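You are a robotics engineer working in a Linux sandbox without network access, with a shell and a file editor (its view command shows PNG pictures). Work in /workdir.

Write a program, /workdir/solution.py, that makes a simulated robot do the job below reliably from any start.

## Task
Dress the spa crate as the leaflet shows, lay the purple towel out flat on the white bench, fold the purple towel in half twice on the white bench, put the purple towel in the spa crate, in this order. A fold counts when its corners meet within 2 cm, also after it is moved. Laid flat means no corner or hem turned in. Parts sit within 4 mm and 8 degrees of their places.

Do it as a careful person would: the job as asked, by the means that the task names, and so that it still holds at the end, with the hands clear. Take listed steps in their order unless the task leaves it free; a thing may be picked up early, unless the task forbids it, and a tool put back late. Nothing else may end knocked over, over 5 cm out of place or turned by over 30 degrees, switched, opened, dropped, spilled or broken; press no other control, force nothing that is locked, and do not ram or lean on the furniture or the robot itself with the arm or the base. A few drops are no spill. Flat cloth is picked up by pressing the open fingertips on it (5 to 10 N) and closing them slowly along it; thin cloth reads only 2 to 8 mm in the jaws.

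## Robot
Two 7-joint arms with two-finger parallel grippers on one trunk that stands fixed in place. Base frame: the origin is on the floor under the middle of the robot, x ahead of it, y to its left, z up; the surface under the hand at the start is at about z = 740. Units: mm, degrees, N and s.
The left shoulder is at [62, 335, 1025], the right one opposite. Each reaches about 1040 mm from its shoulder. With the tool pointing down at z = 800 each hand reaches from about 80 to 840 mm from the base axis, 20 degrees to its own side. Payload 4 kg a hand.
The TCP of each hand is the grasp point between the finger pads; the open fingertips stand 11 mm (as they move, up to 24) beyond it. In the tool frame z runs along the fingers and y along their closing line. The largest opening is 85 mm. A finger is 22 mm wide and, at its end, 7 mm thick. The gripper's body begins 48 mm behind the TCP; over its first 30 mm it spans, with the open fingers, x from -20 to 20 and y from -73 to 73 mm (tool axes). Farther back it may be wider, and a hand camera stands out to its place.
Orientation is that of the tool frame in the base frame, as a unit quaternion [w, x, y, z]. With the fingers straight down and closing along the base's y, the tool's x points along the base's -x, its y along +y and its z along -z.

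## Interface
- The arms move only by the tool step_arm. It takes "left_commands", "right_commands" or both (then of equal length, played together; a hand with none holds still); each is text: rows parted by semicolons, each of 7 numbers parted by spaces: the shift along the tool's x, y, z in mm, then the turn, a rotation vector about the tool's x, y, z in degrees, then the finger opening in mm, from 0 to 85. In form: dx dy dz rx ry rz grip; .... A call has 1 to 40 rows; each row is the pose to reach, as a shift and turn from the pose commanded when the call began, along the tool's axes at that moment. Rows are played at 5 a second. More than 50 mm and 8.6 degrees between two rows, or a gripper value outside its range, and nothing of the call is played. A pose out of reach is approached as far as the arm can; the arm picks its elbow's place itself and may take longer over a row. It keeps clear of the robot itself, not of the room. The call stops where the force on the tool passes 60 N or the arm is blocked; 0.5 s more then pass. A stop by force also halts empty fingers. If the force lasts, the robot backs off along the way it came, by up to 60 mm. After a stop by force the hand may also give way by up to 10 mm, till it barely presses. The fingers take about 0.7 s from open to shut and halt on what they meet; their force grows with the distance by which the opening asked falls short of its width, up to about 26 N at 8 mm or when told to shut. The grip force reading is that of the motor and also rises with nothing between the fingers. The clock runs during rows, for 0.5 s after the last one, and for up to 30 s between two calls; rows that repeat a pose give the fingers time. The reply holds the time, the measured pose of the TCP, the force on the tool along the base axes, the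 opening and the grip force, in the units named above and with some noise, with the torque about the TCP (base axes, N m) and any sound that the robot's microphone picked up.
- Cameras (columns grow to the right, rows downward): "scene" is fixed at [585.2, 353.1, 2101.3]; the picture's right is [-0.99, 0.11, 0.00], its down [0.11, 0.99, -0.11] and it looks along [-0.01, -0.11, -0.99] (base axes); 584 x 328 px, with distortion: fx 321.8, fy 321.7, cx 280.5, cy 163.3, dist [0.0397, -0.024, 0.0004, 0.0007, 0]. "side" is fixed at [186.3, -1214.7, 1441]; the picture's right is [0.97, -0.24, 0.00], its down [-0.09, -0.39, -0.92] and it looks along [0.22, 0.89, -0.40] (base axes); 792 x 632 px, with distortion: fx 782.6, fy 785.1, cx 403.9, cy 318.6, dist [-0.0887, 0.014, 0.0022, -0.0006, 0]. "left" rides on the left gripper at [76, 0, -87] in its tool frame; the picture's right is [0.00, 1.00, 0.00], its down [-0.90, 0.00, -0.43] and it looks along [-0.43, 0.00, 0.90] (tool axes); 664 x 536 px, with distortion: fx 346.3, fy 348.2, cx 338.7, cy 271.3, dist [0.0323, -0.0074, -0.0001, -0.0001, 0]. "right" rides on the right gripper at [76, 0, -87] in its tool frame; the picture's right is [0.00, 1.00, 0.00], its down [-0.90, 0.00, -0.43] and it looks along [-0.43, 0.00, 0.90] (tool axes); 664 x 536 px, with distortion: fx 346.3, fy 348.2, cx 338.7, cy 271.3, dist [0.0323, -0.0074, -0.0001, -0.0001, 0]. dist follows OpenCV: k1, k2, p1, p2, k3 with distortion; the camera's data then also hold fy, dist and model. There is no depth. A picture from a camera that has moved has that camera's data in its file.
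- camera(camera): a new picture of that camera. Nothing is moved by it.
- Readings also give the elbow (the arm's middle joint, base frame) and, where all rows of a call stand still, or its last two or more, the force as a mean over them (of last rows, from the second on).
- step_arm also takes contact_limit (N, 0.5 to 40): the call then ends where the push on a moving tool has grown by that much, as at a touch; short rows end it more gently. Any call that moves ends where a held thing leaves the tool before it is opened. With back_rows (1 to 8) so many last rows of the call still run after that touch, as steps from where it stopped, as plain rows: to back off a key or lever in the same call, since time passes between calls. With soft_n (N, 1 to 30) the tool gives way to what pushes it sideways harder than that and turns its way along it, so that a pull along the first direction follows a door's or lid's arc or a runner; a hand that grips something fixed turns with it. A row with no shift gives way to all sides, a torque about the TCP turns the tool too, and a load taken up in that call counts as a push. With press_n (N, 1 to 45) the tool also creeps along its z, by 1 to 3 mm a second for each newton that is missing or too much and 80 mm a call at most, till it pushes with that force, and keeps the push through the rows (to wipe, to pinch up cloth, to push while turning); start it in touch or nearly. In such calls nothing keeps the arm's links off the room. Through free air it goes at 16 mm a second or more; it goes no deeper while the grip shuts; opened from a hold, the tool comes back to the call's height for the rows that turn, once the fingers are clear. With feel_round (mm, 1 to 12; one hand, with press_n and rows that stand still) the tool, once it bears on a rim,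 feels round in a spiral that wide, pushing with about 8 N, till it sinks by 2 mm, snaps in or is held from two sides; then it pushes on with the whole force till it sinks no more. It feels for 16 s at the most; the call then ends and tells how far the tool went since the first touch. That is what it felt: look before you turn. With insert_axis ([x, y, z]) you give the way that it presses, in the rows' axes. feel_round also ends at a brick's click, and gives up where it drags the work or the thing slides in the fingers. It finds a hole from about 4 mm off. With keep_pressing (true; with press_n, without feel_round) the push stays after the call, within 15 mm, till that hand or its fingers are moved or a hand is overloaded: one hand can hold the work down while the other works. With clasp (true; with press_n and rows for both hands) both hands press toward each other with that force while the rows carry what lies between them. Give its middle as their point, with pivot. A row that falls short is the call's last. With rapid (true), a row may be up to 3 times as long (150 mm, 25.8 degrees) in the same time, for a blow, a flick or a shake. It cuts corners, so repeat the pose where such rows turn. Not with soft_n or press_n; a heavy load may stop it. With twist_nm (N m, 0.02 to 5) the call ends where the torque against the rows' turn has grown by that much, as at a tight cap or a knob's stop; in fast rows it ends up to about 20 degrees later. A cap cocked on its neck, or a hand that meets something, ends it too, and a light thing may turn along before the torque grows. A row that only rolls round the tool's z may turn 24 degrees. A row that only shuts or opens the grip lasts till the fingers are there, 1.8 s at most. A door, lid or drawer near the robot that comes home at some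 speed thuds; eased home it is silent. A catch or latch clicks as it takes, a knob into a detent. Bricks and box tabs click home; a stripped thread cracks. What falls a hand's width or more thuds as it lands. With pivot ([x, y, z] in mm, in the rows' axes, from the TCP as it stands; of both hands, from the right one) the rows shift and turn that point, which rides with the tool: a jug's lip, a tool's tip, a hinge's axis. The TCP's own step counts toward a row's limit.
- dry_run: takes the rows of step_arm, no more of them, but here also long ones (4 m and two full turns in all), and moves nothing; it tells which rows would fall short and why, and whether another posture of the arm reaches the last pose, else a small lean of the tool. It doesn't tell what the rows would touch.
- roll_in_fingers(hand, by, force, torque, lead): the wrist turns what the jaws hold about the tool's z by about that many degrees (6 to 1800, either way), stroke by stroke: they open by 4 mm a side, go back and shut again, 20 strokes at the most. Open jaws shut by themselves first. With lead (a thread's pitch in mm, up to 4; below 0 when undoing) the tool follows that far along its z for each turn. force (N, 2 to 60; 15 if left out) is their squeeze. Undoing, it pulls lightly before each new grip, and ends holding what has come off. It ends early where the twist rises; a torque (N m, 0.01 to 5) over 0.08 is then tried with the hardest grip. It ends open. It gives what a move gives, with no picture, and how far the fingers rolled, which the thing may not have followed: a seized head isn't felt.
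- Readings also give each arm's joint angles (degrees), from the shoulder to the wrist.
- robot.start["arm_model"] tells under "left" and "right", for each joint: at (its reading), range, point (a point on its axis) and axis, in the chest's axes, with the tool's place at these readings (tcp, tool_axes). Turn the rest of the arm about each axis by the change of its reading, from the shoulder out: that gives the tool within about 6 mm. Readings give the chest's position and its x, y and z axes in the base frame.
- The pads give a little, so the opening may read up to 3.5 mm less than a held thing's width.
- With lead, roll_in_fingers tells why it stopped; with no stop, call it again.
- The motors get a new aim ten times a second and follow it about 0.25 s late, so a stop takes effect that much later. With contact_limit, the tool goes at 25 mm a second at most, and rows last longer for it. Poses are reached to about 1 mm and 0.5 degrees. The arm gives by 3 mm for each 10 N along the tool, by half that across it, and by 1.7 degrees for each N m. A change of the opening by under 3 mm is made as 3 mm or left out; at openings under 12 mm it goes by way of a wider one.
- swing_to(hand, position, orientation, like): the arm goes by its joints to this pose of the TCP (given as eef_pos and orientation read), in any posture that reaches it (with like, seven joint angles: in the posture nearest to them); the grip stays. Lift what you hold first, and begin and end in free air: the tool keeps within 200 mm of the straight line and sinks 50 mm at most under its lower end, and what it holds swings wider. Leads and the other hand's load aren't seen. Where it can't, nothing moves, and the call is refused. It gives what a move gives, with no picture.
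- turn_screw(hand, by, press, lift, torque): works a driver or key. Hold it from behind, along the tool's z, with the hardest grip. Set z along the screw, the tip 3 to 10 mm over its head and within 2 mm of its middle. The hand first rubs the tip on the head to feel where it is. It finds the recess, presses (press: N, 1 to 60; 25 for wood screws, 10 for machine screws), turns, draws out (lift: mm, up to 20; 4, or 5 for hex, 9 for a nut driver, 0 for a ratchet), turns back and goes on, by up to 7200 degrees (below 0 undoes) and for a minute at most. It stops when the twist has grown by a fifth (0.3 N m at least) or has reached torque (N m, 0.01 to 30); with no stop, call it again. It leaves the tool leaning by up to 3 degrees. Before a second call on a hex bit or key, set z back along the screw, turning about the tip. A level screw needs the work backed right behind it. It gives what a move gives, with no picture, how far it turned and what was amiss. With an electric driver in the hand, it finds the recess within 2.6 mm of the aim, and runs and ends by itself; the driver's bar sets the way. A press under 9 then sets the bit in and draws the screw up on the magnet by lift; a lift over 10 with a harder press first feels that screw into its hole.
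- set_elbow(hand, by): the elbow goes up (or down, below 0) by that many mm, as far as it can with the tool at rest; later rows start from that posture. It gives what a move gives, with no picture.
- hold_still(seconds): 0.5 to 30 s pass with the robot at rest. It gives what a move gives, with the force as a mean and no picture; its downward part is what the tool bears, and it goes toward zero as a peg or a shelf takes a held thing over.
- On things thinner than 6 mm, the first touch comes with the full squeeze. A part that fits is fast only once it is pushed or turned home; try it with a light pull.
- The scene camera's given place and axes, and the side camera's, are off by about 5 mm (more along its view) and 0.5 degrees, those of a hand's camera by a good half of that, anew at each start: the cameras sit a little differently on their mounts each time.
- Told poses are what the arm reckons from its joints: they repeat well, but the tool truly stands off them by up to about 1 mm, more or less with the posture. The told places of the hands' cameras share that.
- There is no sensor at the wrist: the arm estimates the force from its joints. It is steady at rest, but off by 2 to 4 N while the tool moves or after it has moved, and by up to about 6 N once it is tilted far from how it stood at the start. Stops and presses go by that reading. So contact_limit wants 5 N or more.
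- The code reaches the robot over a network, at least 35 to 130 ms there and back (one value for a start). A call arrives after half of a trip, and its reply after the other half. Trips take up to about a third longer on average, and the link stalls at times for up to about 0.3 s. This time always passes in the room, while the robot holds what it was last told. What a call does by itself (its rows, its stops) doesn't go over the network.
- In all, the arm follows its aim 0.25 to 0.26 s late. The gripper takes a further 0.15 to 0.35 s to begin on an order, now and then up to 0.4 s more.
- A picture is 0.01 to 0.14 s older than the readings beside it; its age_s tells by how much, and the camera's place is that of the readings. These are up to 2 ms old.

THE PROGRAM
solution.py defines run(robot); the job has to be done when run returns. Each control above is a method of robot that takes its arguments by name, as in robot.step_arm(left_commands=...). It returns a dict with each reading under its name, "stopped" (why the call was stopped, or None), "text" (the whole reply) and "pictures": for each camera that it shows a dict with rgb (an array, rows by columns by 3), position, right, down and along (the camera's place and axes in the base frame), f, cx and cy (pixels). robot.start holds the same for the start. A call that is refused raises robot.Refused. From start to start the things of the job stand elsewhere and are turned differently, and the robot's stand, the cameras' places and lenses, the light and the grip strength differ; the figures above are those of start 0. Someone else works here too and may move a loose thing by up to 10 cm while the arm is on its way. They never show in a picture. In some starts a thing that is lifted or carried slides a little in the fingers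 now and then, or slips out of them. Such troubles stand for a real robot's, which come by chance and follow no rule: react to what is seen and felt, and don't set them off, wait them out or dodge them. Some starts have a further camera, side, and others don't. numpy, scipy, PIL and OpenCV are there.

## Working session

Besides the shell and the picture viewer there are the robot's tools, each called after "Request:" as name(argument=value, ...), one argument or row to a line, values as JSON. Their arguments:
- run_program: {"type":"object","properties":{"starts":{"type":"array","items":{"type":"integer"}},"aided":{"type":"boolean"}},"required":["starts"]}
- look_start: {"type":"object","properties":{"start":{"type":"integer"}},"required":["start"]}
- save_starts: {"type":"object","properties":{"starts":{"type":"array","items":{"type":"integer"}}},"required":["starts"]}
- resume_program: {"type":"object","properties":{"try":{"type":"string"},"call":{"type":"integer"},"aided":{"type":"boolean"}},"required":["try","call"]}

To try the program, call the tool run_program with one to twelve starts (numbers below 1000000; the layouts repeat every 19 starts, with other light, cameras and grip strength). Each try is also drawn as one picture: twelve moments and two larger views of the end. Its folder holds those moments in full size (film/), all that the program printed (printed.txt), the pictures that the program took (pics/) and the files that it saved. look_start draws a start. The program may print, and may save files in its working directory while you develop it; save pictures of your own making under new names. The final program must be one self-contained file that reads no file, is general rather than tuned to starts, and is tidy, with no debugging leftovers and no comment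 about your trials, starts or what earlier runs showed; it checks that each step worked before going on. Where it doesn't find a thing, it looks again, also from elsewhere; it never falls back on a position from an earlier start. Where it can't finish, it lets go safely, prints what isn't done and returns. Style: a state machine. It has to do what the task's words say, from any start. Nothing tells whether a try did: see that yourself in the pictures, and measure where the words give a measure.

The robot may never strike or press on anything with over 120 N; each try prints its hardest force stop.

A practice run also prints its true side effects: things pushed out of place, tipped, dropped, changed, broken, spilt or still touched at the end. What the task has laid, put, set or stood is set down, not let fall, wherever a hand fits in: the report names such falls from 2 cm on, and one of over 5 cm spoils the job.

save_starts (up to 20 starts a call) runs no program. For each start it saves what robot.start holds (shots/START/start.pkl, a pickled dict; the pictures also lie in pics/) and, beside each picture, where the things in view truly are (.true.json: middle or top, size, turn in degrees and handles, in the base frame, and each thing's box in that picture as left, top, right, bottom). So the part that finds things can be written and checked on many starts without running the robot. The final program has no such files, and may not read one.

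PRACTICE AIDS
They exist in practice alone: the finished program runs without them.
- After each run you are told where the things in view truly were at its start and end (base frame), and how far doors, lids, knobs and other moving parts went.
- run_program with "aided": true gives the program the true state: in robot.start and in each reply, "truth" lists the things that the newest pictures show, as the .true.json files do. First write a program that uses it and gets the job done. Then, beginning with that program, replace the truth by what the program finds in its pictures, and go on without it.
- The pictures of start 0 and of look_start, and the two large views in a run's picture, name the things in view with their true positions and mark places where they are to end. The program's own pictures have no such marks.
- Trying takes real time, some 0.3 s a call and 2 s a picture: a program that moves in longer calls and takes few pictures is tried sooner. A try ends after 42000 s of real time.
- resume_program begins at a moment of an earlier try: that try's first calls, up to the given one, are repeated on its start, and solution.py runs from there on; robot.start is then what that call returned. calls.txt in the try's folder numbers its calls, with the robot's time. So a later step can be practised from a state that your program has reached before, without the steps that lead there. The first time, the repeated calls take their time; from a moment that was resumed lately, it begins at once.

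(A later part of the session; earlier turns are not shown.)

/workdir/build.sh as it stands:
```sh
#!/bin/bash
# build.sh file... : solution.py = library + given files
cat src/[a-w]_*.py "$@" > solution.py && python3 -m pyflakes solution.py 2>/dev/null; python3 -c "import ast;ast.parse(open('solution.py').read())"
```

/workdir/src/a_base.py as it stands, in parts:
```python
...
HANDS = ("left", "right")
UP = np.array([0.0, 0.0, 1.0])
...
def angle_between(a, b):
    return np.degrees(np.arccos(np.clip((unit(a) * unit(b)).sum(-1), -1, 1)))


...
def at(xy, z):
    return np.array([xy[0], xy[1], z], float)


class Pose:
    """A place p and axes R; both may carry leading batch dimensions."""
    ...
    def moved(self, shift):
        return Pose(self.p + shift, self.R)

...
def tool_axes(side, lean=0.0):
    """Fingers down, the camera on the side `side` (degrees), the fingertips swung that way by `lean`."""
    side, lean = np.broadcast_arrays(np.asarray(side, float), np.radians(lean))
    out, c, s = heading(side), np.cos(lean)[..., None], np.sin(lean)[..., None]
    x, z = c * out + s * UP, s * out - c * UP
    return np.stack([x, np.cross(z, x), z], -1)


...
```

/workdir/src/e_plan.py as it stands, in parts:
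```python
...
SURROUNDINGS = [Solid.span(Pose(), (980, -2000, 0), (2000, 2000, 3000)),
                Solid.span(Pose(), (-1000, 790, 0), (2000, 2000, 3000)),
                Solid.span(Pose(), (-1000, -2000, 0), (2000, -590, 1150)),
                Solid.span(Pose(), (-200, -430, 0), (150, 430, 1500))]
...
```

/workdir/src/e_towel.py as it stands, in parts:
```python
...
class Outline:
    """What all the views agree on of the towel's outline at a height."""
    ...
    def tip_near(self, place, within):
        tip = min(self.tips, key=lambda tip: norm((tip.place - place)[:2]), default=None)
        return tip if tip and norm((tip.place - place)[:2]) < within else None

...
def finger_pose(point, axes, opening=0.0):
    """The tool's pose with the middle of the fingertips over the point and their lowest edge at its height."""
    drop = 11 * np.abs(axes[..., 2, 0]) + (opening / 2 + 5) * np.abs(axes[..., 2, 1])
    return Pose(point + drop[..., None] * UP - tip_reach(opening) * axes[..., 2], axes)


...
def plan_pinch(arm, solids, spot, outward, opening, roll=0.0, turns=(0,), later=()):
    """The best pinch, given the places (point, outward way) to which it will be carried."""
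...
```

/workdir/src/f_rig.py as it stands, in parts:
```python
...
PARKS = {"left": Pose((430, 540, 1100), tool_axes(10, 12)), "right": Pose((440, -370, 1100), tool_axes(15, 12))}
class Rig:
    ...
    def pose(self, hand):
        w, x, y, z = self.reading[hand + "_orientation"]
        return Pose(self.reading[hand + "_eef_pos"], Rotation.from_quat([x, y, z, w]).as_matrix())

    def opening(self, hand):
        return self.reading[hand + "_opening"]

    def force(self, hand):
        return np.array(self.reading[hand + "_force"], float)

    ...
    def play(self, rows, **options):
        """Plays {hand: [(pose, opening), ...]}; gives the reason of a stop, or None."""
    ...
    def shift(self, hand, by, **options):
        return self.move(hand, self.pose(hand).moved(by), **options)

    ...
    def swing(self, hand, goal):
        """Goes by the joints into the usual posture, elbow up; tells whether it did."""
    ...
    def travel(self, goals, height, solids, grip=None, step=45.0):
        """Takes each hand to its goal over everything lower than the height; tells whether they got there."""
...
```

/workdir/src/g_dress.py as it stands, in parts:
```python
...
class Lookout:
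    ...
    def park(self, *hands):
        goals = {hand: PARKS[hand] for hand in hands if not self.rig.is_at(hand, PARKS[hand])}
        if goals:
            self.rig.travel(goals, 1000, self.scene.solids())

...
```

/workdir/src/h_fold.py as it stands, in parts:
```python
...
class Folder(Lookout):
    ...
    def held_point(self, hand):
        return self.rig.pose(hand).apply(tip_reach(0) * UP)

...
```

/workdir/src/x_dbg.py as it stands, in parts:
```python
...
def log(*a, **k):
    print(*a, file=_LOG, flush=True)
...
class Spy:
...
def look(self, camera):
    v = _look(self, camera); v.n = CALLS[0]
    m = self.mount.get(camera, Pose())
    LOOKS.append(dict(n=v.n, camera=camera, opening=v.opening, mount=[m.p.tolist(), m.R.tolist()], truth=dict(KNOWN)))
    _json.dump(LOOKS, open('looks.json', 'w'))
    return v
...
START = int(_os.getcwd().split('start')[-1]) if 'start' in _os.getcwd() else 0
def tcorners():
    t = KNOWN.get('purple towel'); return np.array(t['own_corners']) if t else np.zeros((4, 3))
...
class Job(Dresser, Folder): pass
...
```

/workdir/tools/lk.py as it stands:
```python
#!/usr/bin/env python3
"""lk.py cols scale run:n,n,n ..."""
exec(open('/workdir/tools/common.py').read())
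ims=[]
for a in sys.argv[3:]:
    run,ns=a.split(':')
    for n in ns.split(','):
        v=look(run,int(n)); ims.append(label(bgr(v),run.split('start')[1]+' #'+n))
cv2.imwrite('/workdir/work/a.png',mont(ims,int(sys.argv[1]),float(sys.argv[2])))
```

```bash
cd /workdir; W=230 tools/lg 013 3 11; grep -E 'pressed|shut' runs/009_start*/log.txt | sed -E 's/np.float64//g; s/array//g; s/ +/ /g' | cut -c1-200 | head -60
```

```text
== 3
study #25 t=61 
 see #31 a0.286 flat 0 box [176 261.8] doubt 6.9 [c2@2, c0@30] T 519,386,5 604,336,4 734,266,3 549,428,60 open 0.29 top 60 gaps 03:52
hang #31 t=79 
 drift #33 l [-4.8 -3.4] c3@118
 pinch #35 [l [617.9 497.8] c3@98 lean 0 m-0] [(3.5, (7.2))]
catch #37 t=94 
 lowest #39 [ 606.4 408.3 1030.1] true [ 615 446 1006] top c3@114
 lowest #46 [602.4 487.4 849.7] true [601 451 864] top c3@116
 #47 step_arm [out of reach] [] (r, [601.5, 481.9, 872.5], [-0.8, 0.9, -1.3], 85.1)
 lay at [277 437] 0
 release #52 [(l, ([277, 636, 749]), 3.2, ([-1, 1, 3])), (r, ([277, 238, 745]), 2.9, ([ 1, 1, -0]))]
study #53 t=146 
 see #58 a0.618 flat 0 box [286.4 403.8] doubt 1.7 [c1@4, c2@2] T 453,439,3 246,268,9 542,532,3 345,695,3 open 0.61 top 23 gaps 
spread #58 t=156 
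 lay at [305 479] 0
 drift #60 l [ 1.2 -2 ] c2@2
 LOST at [spread, approach, drift, drift] [40.0, 41.3]
let_down #62 t=167 
 release #62 [(r, ([273, 272, 811]), 41.3, ([-1, -0, -1]))]
 release #65 [(l, ([524, 520, 814]), 40.0, ([-2, -1, 0]))]
study #67 t=182 
 see #71 a0.620 flat 0 box [284.8 408.5] doubt 1.8 [c1@4, c2@2] T 453,439,3 246,268,9 542,532,3 345,695,3 open 0.61 top 23 gaps 
spread #71 t=186 
 lay at [305 479] 0
 drift #73 l [ 1.6 -2.1] c2@1
 LOST at [spread, approach, drift, drift] [40.8, 40.0]
let_down #75 t=199 
 release #75 [(r, ([276, 275, 814]), 40.0, ([0, 0, 0]))]
 release #77 [(l, ([524, 520, 814]), 40.8, ([-2, -1, 0]))]
study #79 t=213 
 see #83 a0.618 flat 0 box [283.8 409.7] doubt 1.8 [c1@4, c2@2] T 453,439,3 246,268,9 542,532,3 345,695,3 open 0.61 top 23 gaps 
hang #83 t=217 
 drift #85 l [-3 6] c1@7
 pinch #87 [l [257 294.2] c1@28 lean 25 m-12] [(2.4, (8.5))]
catch #89 t=234 
 lowest #91 [600.7 414.6 924.5] true [613 443 895] top c1@13
 lowest #98 [614.2 511.1 840.6] true [622 431 866] top c1@12
 #99 step_arm [out of reach] [] (r, [609.7, 473.2, 873.2], [-1.0, 1.4, -0.4], 85.1)
 lay at [291 437] -7
 release #104 [(l, ([322, 687, 749]), 2.4, ([ 1, -1, 2])), (r, ([261, 189, 745]), 2.4, ([ 0, 1, -0]))]
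study #105 t=284 
 see #110 a0.595 flat 0 box [243.9 477.2] doubt 1.1 [c2@1, c1@6] T 474,529,4 318,701,3 466,322,6 203,238,4 open 0.59 top 27 gaps 
spread #110 t=294 
 lay at [305 479] 0
 LOST at [spread, approach, drift, drift] [40.8, 37.6]
let_down #112 t=299 
 release #112 [(r, ([ 445, -368, 1078]), 37.6, ([ 1, -1, -1]))]
 release #114 [(l, ([332, 676, 813]), 40.8, ([-1, 0, 1]))]
study #116 t=310 
 see #120 a0.588 flat 0 box [242.3 478.2] doubt 1.2 [c2@2, c1@5] T 474,529,4 318,701,3 466,322,6 203,238,4 open 0.59 top 27 gaps 
spread #120 t=313 
 lay at [305 479] 0
 drift #122 l [0.7 1 ] c1@5
 drift #124 r [1.6 0.1] c2@1
 pinch #126 [l [312.5 671 ] c1@30 lean 0 m-4, r [437.8 333.3] c2@30 lean 35 m-14] [(3.2, (10.5)), (8.3, (0.9))]
 release #131 [(l, ([307, 660, 747]), 2.9, ([ 0, -0, 6])), (r, ([309, 300, 753]), 2.9, ([3, 0, 8]))]
study #132 t=346 
 see #140 a0.959 flat 0 box [282.8 416.1] doubt 0.5 [c3@2, c0@3] T 547,700,4 279,681,3 294,285,6 567,283,3 open 0.96 top 12 gaps 
spread #140 t=365 
 lay at [305 479] 0
 drift #142 l [1.9 1.6] c0@2
 #143 step_arm [out of reach] [] (r, [530.7, 85.2, 965.9], [-0.8, -0.1, -1.4], 41.3)
 #144 step_arm [out of reach] [] (r, [531.5, 84.3, 978.3], [-0.9, 0.2, -1.1], 41.3)
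 #145 swing_to right
 drift #147 r [-0.6 -4.1] c3@3
 pinch #149 [l [527.8 677.2] c0@30 lean 0 m-4, r [546.8 301.2] c3@27 lean 35 m-14] [(0.0, (6.6)), (3.5, (6.5))]
 LOST at [spread, pinch, pinch, check_hold] [0.0, 3.5]
let_down #149 t=399 
 release #149 [(l, ([531, 678, 744]), 0.0, ([1, 1, 7]))]
 release #151 [(r, ([548, 304, 754]), 3.5, ([-2, 1, 7]))]
study #152 t=411 
 see #157 a0.972 flat 1 box [277.7 422.1] doubt 0.5 [c3@4, c0@2] T 552,694,4 280,682,3 306,277,3 572,286,3 open 0.96 top 13 gaps 
fold_lengthwise #157 t=419 
 drift #159 l [0.1 2.2] c1@3
 drift #161 r [1.5 0.1] c2@2
 pinch #163 [l [305.7 663.6] c1@32 lean 0 m-5, r [327.8 298.4] c2@31 lean 0 m-3] [(5.6, (6.9)), (7.2, (6.3))]
 drift #165 l [ 3.4 -0.3] c0@1
 LOST at [fold_lengthwise, drift, drift] [5.1, 4.0]
END T 553,693,3 466,689,83 492,291,75 572,286,3 open 0.54 top 96 gaps 
== 11
study #25 t=56 
 see #31 a0.259 flat 0 box [179.9 263.1] doubt 6.5 [c2@4, c3@125] T 521,425,6 608,371,7 755,327,7 558,469,58 open 0.26 top 58 gaps 03:57
hang #31 t=71 
 drift #33 l [-9.4 0.5] c3@120
 pinch #35 [l [621.8 543.9] c3@98 lean 0 m-0] [(4.0, (7.8))]
catch #37 t=86 
 lowest #39 [ 601.8 409.6 1038 ] true [ 610 460 1009] top c3@112
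 lowest #46 [602.9 508.3 842.1] true [597 465 859] top c3@115
 #47 step_arm [out of reach] [] (r, [600.3, 482.2, 868.5], [0.8, -0.2, 1.8], 85.1)
 lay at [263 465] 0
 release #52 [(l, ([262, 665, 749]), 4.0, ([ 1, -0, 1])), (r, ([264, 268, 745]), 2.9, ([1, 1, 0]))]
study #53 t=137 
 see #58 a0.482 flat 0 box [288.3 350.9] doubt 2.9 [c1@2, c2@1] T 439,472,3 249,273,3 489,538,10 341,585,17 open 0.48 top 33 gaps 02:83
spread #58 t=147 
 lay at [403 535] -7
 drift #60 l [-2 -0.4] c2@2
 drift #62 r [ 3.4 -0.8] c1@1
 pinch #64 [l [457.1 536.2] c2@32 lean 0 m-5, r [250.8 301.9] c1@29 lean 0 m-8] [(0.0, (5.4)), (2.1, (3.8))]
 LOST at [spread, pinch, pinch, check_hold] [0.0, 2.1]
let_down #64 t=162 
 release #64 [(l, ([461, 535, 743]), 0.0, ([ 2, -2, 5]))]
 release #66 [(r, ([254, 302, 744]), 2.1, ([ 2, -1, 4]))]
study #67 t=173 
 see #72 a0.475 flat 0 box [276.3 350.1] doubt 2.8 [c1@3, c2@1] T 441,466,3 230,289,8 482,550,3 342,584,17 open 0.47 top 32 gaps 
spread #72 t=184 
 lay at [403 535] -7
 drift #74 l [-0.8 1.8] c2@3
 drift #76 r [ 3.1 -1.5] c1@1
 pinch #78 [l [449.9 550.9] c2@32 lean 0 m-5, r [235 318.8] c1@30 lean 0 m-8] [(6.8, (7.8)), (1.5, (6.4))]
 release #82 [(l, ([425, 691, 753]), 2.5, ([ 4, -1, 8])), (r, ([383, 377, 749]), 1.5, ([ 2, -1, -0]))]
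study #83 t=214 
 see #90 a0.888 flat 0 box [284.4 411.5] doubt 1.1 [c0@2, c3@6] T 627,311,3 374,368,4 426,706,33 655,721,3 open 0.88 top 33 gaps 
spread #90 t=226 
 lay at [403 535] -7
 drift #92 l [-4.2 1.1] c3@1
 LOST at [spread, approach, drift, drift] [39.5, 38.4]
let_down #94 t=240 
 release #94 [(r, ([633, 336, 824]), 38.4, ([ 1, -1, 0]))]
 release #96 [(l, ([661, 697, 815]), 40.1, ([ 0, 1, -0]))]
study #99 t=256 
 see #103 a0.891 flat 0 box [284.7 411.1] doubt 1.4 [c0@2, c3@4] T 627,311,3 374,368,4 426,706,33 655,721,3 open 0.88 top 33 gaps 
spread #103 t=260 
 lay at [403 535] -7
 drift #105 l [-2.3 1.9] c3@2
 drift #107 r [2.5 0.7] c0@0
 pinch #109 [l [636.6 698.9] c3@29 lean 10 m-8, r [613.4 337.3] c0@30 lean 50 m-21] [(0.0, (2.9)), (4.0, (3.4))]
 LOST at [spread, pinch, pinch, check_hold] [0.0, 4.0]
let_down #109 t=274 
 release #109 [(l, ([640, 699, 745]), 0.0, ([ 2, -0, 3]))]
 release #111 [(r, ([616, 337, 751]), 4.0, ([1, 1, 4]))]
study #112 t=285 
 see #117 a0.898 flat 0 box [281.8 410.2] doubt 0.9 [c0@2, c3@5] T 626,311,3 375,370,3 426,708,33 659,719,3 open 0.89 top 33 gaps 
spread #117 t=293 
 lay at [403 535] -7
 drift #119 l [-2.2 1.6] c3@3
 drift #121 r [ 0.7 -0.4] c0@2
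 pinch #123 [l [636.8 696.5] c3@32 lean 10 m-8, r [607.8 334.1] c0@29 lean 50 m-21] [(5.1, (3.7)), (2.5, (3.4))]
 #127 step_arm row 21 (left hand): the held thing left th [left the tool] [] (l, [425.6, 715.5, 769.2], [1.0, 0.8, -1.3], 0.0) (r, [377.1, 352.4, 779.0], [0.4, 1.1, -0.2], 2.5)
 LOST at [spread, lay, carry, check_hold] [0.0, 2.5]
let_down #127 t=321 
 release #127 [(l, ([426, 715, 745]), 0.0, ([ 1, 1, -1]))]
 release #129 [(r, ([384, 356, 756]), 2.5, ([0, 1, 1]))]
study #130 t=331 
 see #136 a1.005 flat 1 box [282.6 420.6] doubt 0.3 [c1@4, c2@5] T 372,333,3 637,290,8 704,703,3 433,739,3 open 1.00 top 9 gaps 
fold_lengthwise #136 t=343 
 drift #138 l [-2 -1.8] c3@2
 LOST at [fold_lengthwise, approach, drift, drift] [38.4, 37.6]
let_down #140 t=351 
 release #140 [(r, ([377, 361, 818]), 37.6, ([0, 0, 0]))]
 release #142 [(l, ([436, 719, 814]), 38.4, ([ 0, -0, -1]))]
study #144 t=366 
 see #148 a1.006 flat 1 box [282.9 421.2] doubt 0.3 [c1@4, c2@4] T 372,333,3 637,290,8 704,703,3 433,739,3 open 1.00 top 9 gaps 
fold_lengthwise #148 t=370 
 drift #150 l [-2.6 -2.3] c3@2
 LOST at [fold_lengthwise, approach, drift, drift] [38.0, 38.0]
let_down #152 t=378 
 release #152 [(r, ([375, 361, 819]), 38.0, ([2, 2, 1]))]
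 release #154 [(l, ([437, 720, 815]), 38.0, ([-0, -0, -0]))]
study #156 t=395 
 see #160 a1.005 flat 1 box [282.7 421.1] doubt 0.4 [c1@4, c2@4] T 372,333,3 637,290,8 704,703,3 433,739,3 open 1.00 top 9 gaps 
fold_lengthwise #160 t=398 
 drift #162 l [-2.1 -1.9] c3@2
 drift #164 r [ 3.7 -3.7] c0@1
 pinch #166 [l [452.3 714.1] c3@32 lean 5 m-5, r [399.1 352.2] c0@33 lean 15 m-7] [(0.0, (3.9)), (2.9, (2.8))]
 LOST at [fold_lengthwise, pinch, pinch, check_hold] [0.0, 2.9]
let_down #166 t=412 
 release #166 [(l, ([452, 714, 744]), 0.0, ([-0, -2, 4]))]
 release #168 [(r, ([398, 354, 746]), 2.9, ([ 1, -0, 3]))]
study #169 t=423 
 see #174 a0.994 flat 0 box [277.5 423.7] doubt 0.3 [c1@4, c2@3] T 382,331,11 638,290,8 705,702,3 436,733,4 open 0.99 top 17 gaps 
END T 382,331,11 638,290,8 705,702,3 436,733,4 open 0.99 top 17 gaps 
runs/009_start0/log.txt:pressed t22 l [678. 334.2 766.5] F [-2.7 -0.6 8.6] open 42.5 1.7 
runs/009_start0/log.txt:shut t29 l [678.6 335.3 767.6] F [-1.6 -0.1 6.6] open 4.1 4.6 
runs/009_start0/log.txt:pressed t46 r [343.5 390.6 891.9] F [0.9 0.7 0.6] open 34.8 0.2 SHORT 
runs/009_start0/log.txt:shut t48 r [342.4 390.5 893.5] F [ 0.4 0.9 -0.8] open 0.0 20.9 
runs/009_start0/log.txt:pressed t75 r [555.8 502.9 881.2] F [-0.5 1.7 -0.2] open 42.7 0.0 SHORT 
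runs/009_start0/log.txt:shut t78 r [555.1 501.7 882.8] F [-0.7 1.4 -2.3] open 0.0 20.8 
runs/009_start1/log.txt:shut t36 r [ 451.6 -215.9 771.8] F [-3.1 -2.1 5.9] open 53.6 22.7 
runs/009_start1/log.txt: bow pressed [616.0, 211.0, 799.0] 95.0 0
runs/009_start11/log.txt:shut t31 r [ 588. -135.7 773. ] F [-0.3 1.5 3.7] open 50.0 42.7 
runs/009_start11/log.txt: bow pressed [495.0, 232.0, 801.0] -180.0 0
runs/009_start13/log.txt:pressed t27 l [760.9 411.1 766.6] F [0.4 1. 2.7] open 42.0 0.0 
runs/009_start13/log.txt:shut t30 l [760. 410.7 767.7] F [1.1 2.1 0.9] open 2.9 23.8 
runs/009_start13/log.txt:pressed t48 r [432.7 495.1 765.5] F [1.9 0.8 0.8] open 35.5 0.3 
runs/009_start13/log.txt:shut t51 r [433.2 493.7 766.3] F [ 3.1 0.7 -0.1] open 4.4 23.4 
runs/009_start13/log.txt:pressed t77 r [509.8 369. 769. ] F [ 2.7 -0.7 1.5] open 40.9 0.1 
runs/009_start13/log.txt:shut t85 r [508.3 368.9 770.8] F [1.1 2.3 1.4] open 5.5 4.2 
runs/009_start13/log.txt:pressed t119 r [224.1 361.2 769.2] F [1.7 0.4 0.7] open 35.1 0.7 
runs/009_start13/log.txt:pressed t119 l [194.7 714.7 767.4] F [-0.2 1.8 3.9] open 35.5 0.0 
runs/009_start13/log.txt:shut t126 r [223.8 360.6 769.3] F [1.8 2.5 1.1] open 5.1 4.2 
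runs/009_start13/log.txt:shut t126 l [195.6 715.1 768.4] F [1.4 1.3 3.3] open 2.9 23.9 
runs/009_start13/log.txt:pressed t146 l [426.2 356.8 766.6] F [-1.2 1. 10.5] open 43.1 1.4 
runs/009_start13/log.txt:shut t149 l [427.4 358. 769.3] F [0.7 4.2 8.5] open 11.6 22.9 
runs/009_start14/log.txt:shut t28 r [ 418.7 -224.9 764. ] F [-1.5 0.4 8.3] open 54.2 19.5 
runs/009_start14/log.txt: bow pressed [417.0, 69.0, 799.0] -112.0 0
runs/009_start15/log.txt:pressed t27 l [700.2 304.2 765.5] F [-0.4 2.1 4.8] open 42.8 0.9 
runs/009_start15/log.txt:shut t35 l [701. 305. 767.7] F [0.6 3. 4. ] open 4.1 6.8 
runs/009_start15/log.txt:pressed t53 r [423.9 459.3 820.7] F [ 0.9 -2.9 1.3] open 34.9 0.0 SHORT 
runs/009_start15/log.txt:shut t56 r [422.5 459.3 821.3] F [ 0.6 -3.9 1.4] open 0.0 29.3 
runs/009_start15/log.txt:pressed t84 r [485.7 539.3 883.5] F [ 0.6 -3.4 1.7] open 42.8 0.0 SHORT 
runs/009_start15/log.txt:shut t88 r [485.2 538.3 884.8] F [ 0.8 -1.4 -0.4] open 0.0 30.2 
runs/009_start3/log.txt:pressed t20 l [728.5 276.5 766.3] F [-1.8 1.3 5.2] open 42.4 1.4 
runs/009_start3/log.txt:shut t28 l [729.1 277.9 768.4] F [-5.2 0.3 4.5] open 5.1 2.7 
runs/009_start3/log.txt:pressed t46 r [448.9 461.1 766.2] F [1.1 0.9 4.4] open 35.5 0.6 
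runs/009_start3/log.txt:shut t54 r [448.8 460.2 767. ] F [ 0.6 -0.6 4.2] open 4.8 6.5 
runs/009_start3/log.txt:pressed t79 r [460.6 405.5 766.9] F [-1.2 -0.6 2.4] open 43.5 0.4 
runs/009_start3/log.txt:shut t83 r [459.7 405.1 769.3] F [-0.9 0.7 2.2] open 4.0 24.5 
runs/009_start6/log.txt:pressed t27 l [721.4 370.1 766. ] F [-1.1 0.1 4.6] open 41.9 0.9 
runs/009_start6/log.txt:shut t35 l [721.3 371.1 768. ] F [0. 0.4 2.7] open 4.0 5.3 
runs/009_start6/log.txt:pressed t52 r [447.3 517.6 771.7] F [-1.2 -0.8 1. ] open 35.3 0.1 
runs/009_start6/log.txt:shut t69 r [446.4 517.2 773.1] F [-1. -0.7 0.2] open 0.7 0.2 
runs/009_start6/log.txt:pressed t98 r [542.7 461.6 764.2] F [-1. -1. -1.4] open 42.9 0.1 
runs/009_start6/log.txt:shut t124 r [542.1 460.4 765.8] F [-0.8 -1.4 -0.3] open 4.0 12.3 
runs/009_start8/log.txt:pressed t27 l [682. 315.2 765.3] F [-1.8 0.5 4.9] open 42.9 0.0 
runs/009_start8/log.txt:shut t31 l [682.5 315.2 767.6] F [-0.6 1.6 3.9] open 0.0 21.7 
runs/009_start8/log.txt:pressed t48 r [447.7 395. 887.4] F [ 2.4 0.7 -0.8] open 35.6 0.1 SHORT 
runs/009_start8/log.txt:shut t50 r [447.1 394.9 887.4] F [ 2.3 0.2 -1.2] open 0.0 20.2 
runs/009_start8/log.txt:pressed t78 r [582.6 375.1 767.2] F [ 1.2 -0.7 1.1] open 43.1 0.6 
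runs/009_start8/log.txt:shut t86 r [582.5 373.6 768.2] F [ 2.2 -0.5 1.3] open 7.7 10.5 
runs/009_start9/log.txt:shut t29 r [ 658.4 -159.7 770.1] F [-0.7 0.5 4.2] open 50.8 39.1 
runs/009_start9/log.txt: bow pressed [465.0, 110.0, 775.0] -61.0 46
```

```bash
cd /workdir; python3 tools/lk.py 3 0.62 013_start3:62,112,166 013_start11:94,140,138
```

```text
(no output)
```

View /workdir/work/a.png

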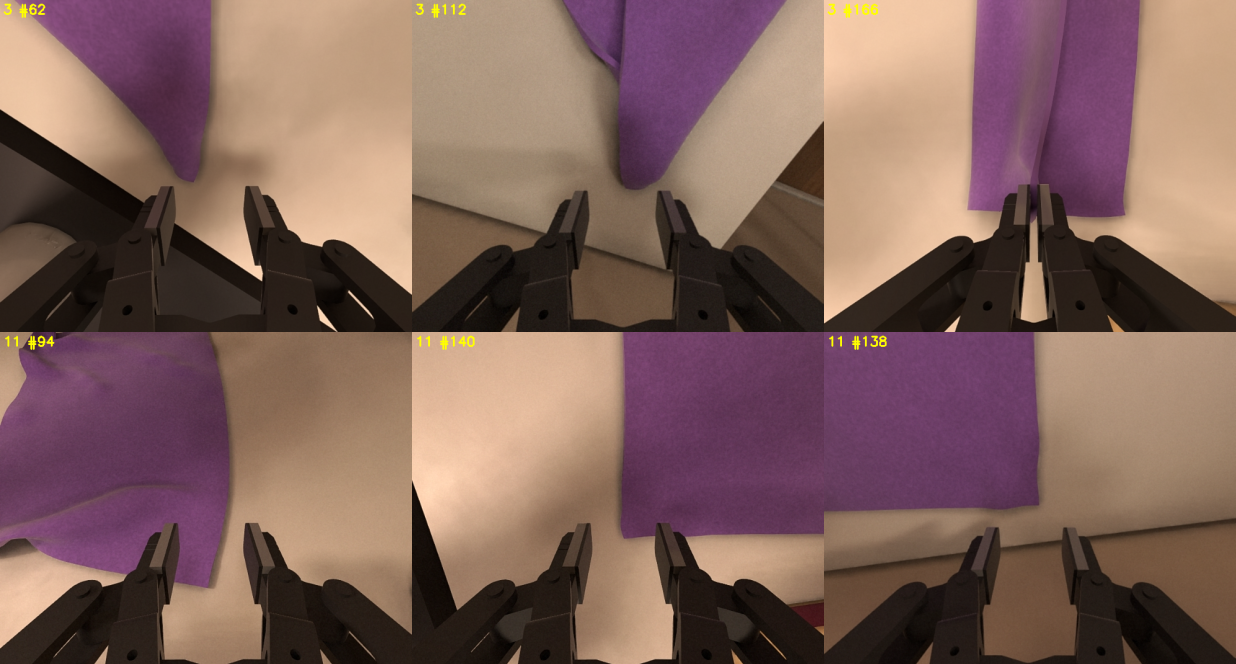

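```bash
cd /workdir; cat > exp.py <<'EOF'
def run(robot):
    job = Job(Spy(robot)); rig = job.rig
    job.park(*HANDS); rig.swing('left', PARKS['left'])
    rig.look('left'); c = at(tcorners()[2], 740)
    rig.travel({'left': Pose(at(c - [90, 0, 0], 980), tool_axes(0, 12))}, 900, [])
    o = Outline([rig.look('left')]); tip = o.tip_near(c, 30); k = tcorners()
    a = tip.arms[np.argmax(np.abs(tip.arms[:, 0]))]; b = tip.arms[np.argmin(np.abs(tip.arms[:, 0]))]
    if START % 2: a, b = b, a
    d_in, w, share, z = [(33, 42, 0, .5), (21, 38, 1, .5), (45, 56, 0, .5), (30, 50, 0, -2), (52, 40, 0, .5), (36, 44, 1, -1)][START // 2 % 6]
    spot = c + 20 * a + d_in * b
    p = plan_pinch(rig.arms['left'], SURROUNDINGS, spot, -b, w)
    tool = p.tool(w)
    rig.travel({'left': tool.moved(60 * UP)}, 850, [], w)
    rig.play({'left': [(tool.moved(h * UP), w) for h in (38, 24, 14, 7, 2.5, z, z)]})
    log('V', d_in, w, share, z, 'lean %.0f' % angle_between(p.axes[:, 2], -UP), 'angle %.0f' % tip.angle, 'F', rig.force('left'), 'dz %.1f' % (rig.pose('left').p[2] - tool.p[2]))
    start = rig.pose('left').moved(-tool.p); ns = [rig.look('left').n]
    for g in [*np.linspace(w, 14, 4)[1:], 0]:
        t = finger_pose(spot - b * (w / 2 - share * (w - g) / 2), p.axes, g)
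        rig.play({'left': [(start.moved(t.p), g)] * 2}); ns.append(rig.look('left').n)
        log('  ', g, rig.opening('left'), rig.force('left'), tcorners()[2] - c)
    rig.shift('left', 40 * UP, step=15); ns.append(rig.look('left').n)
    log('  up', rig.opening('left'), (tcorners()[2] - job.held_point('left')) @ rig.pose('left').R, ns)
EOF
./build.sh src/x_dbg.py exp.py
```

```text
(no output)
```

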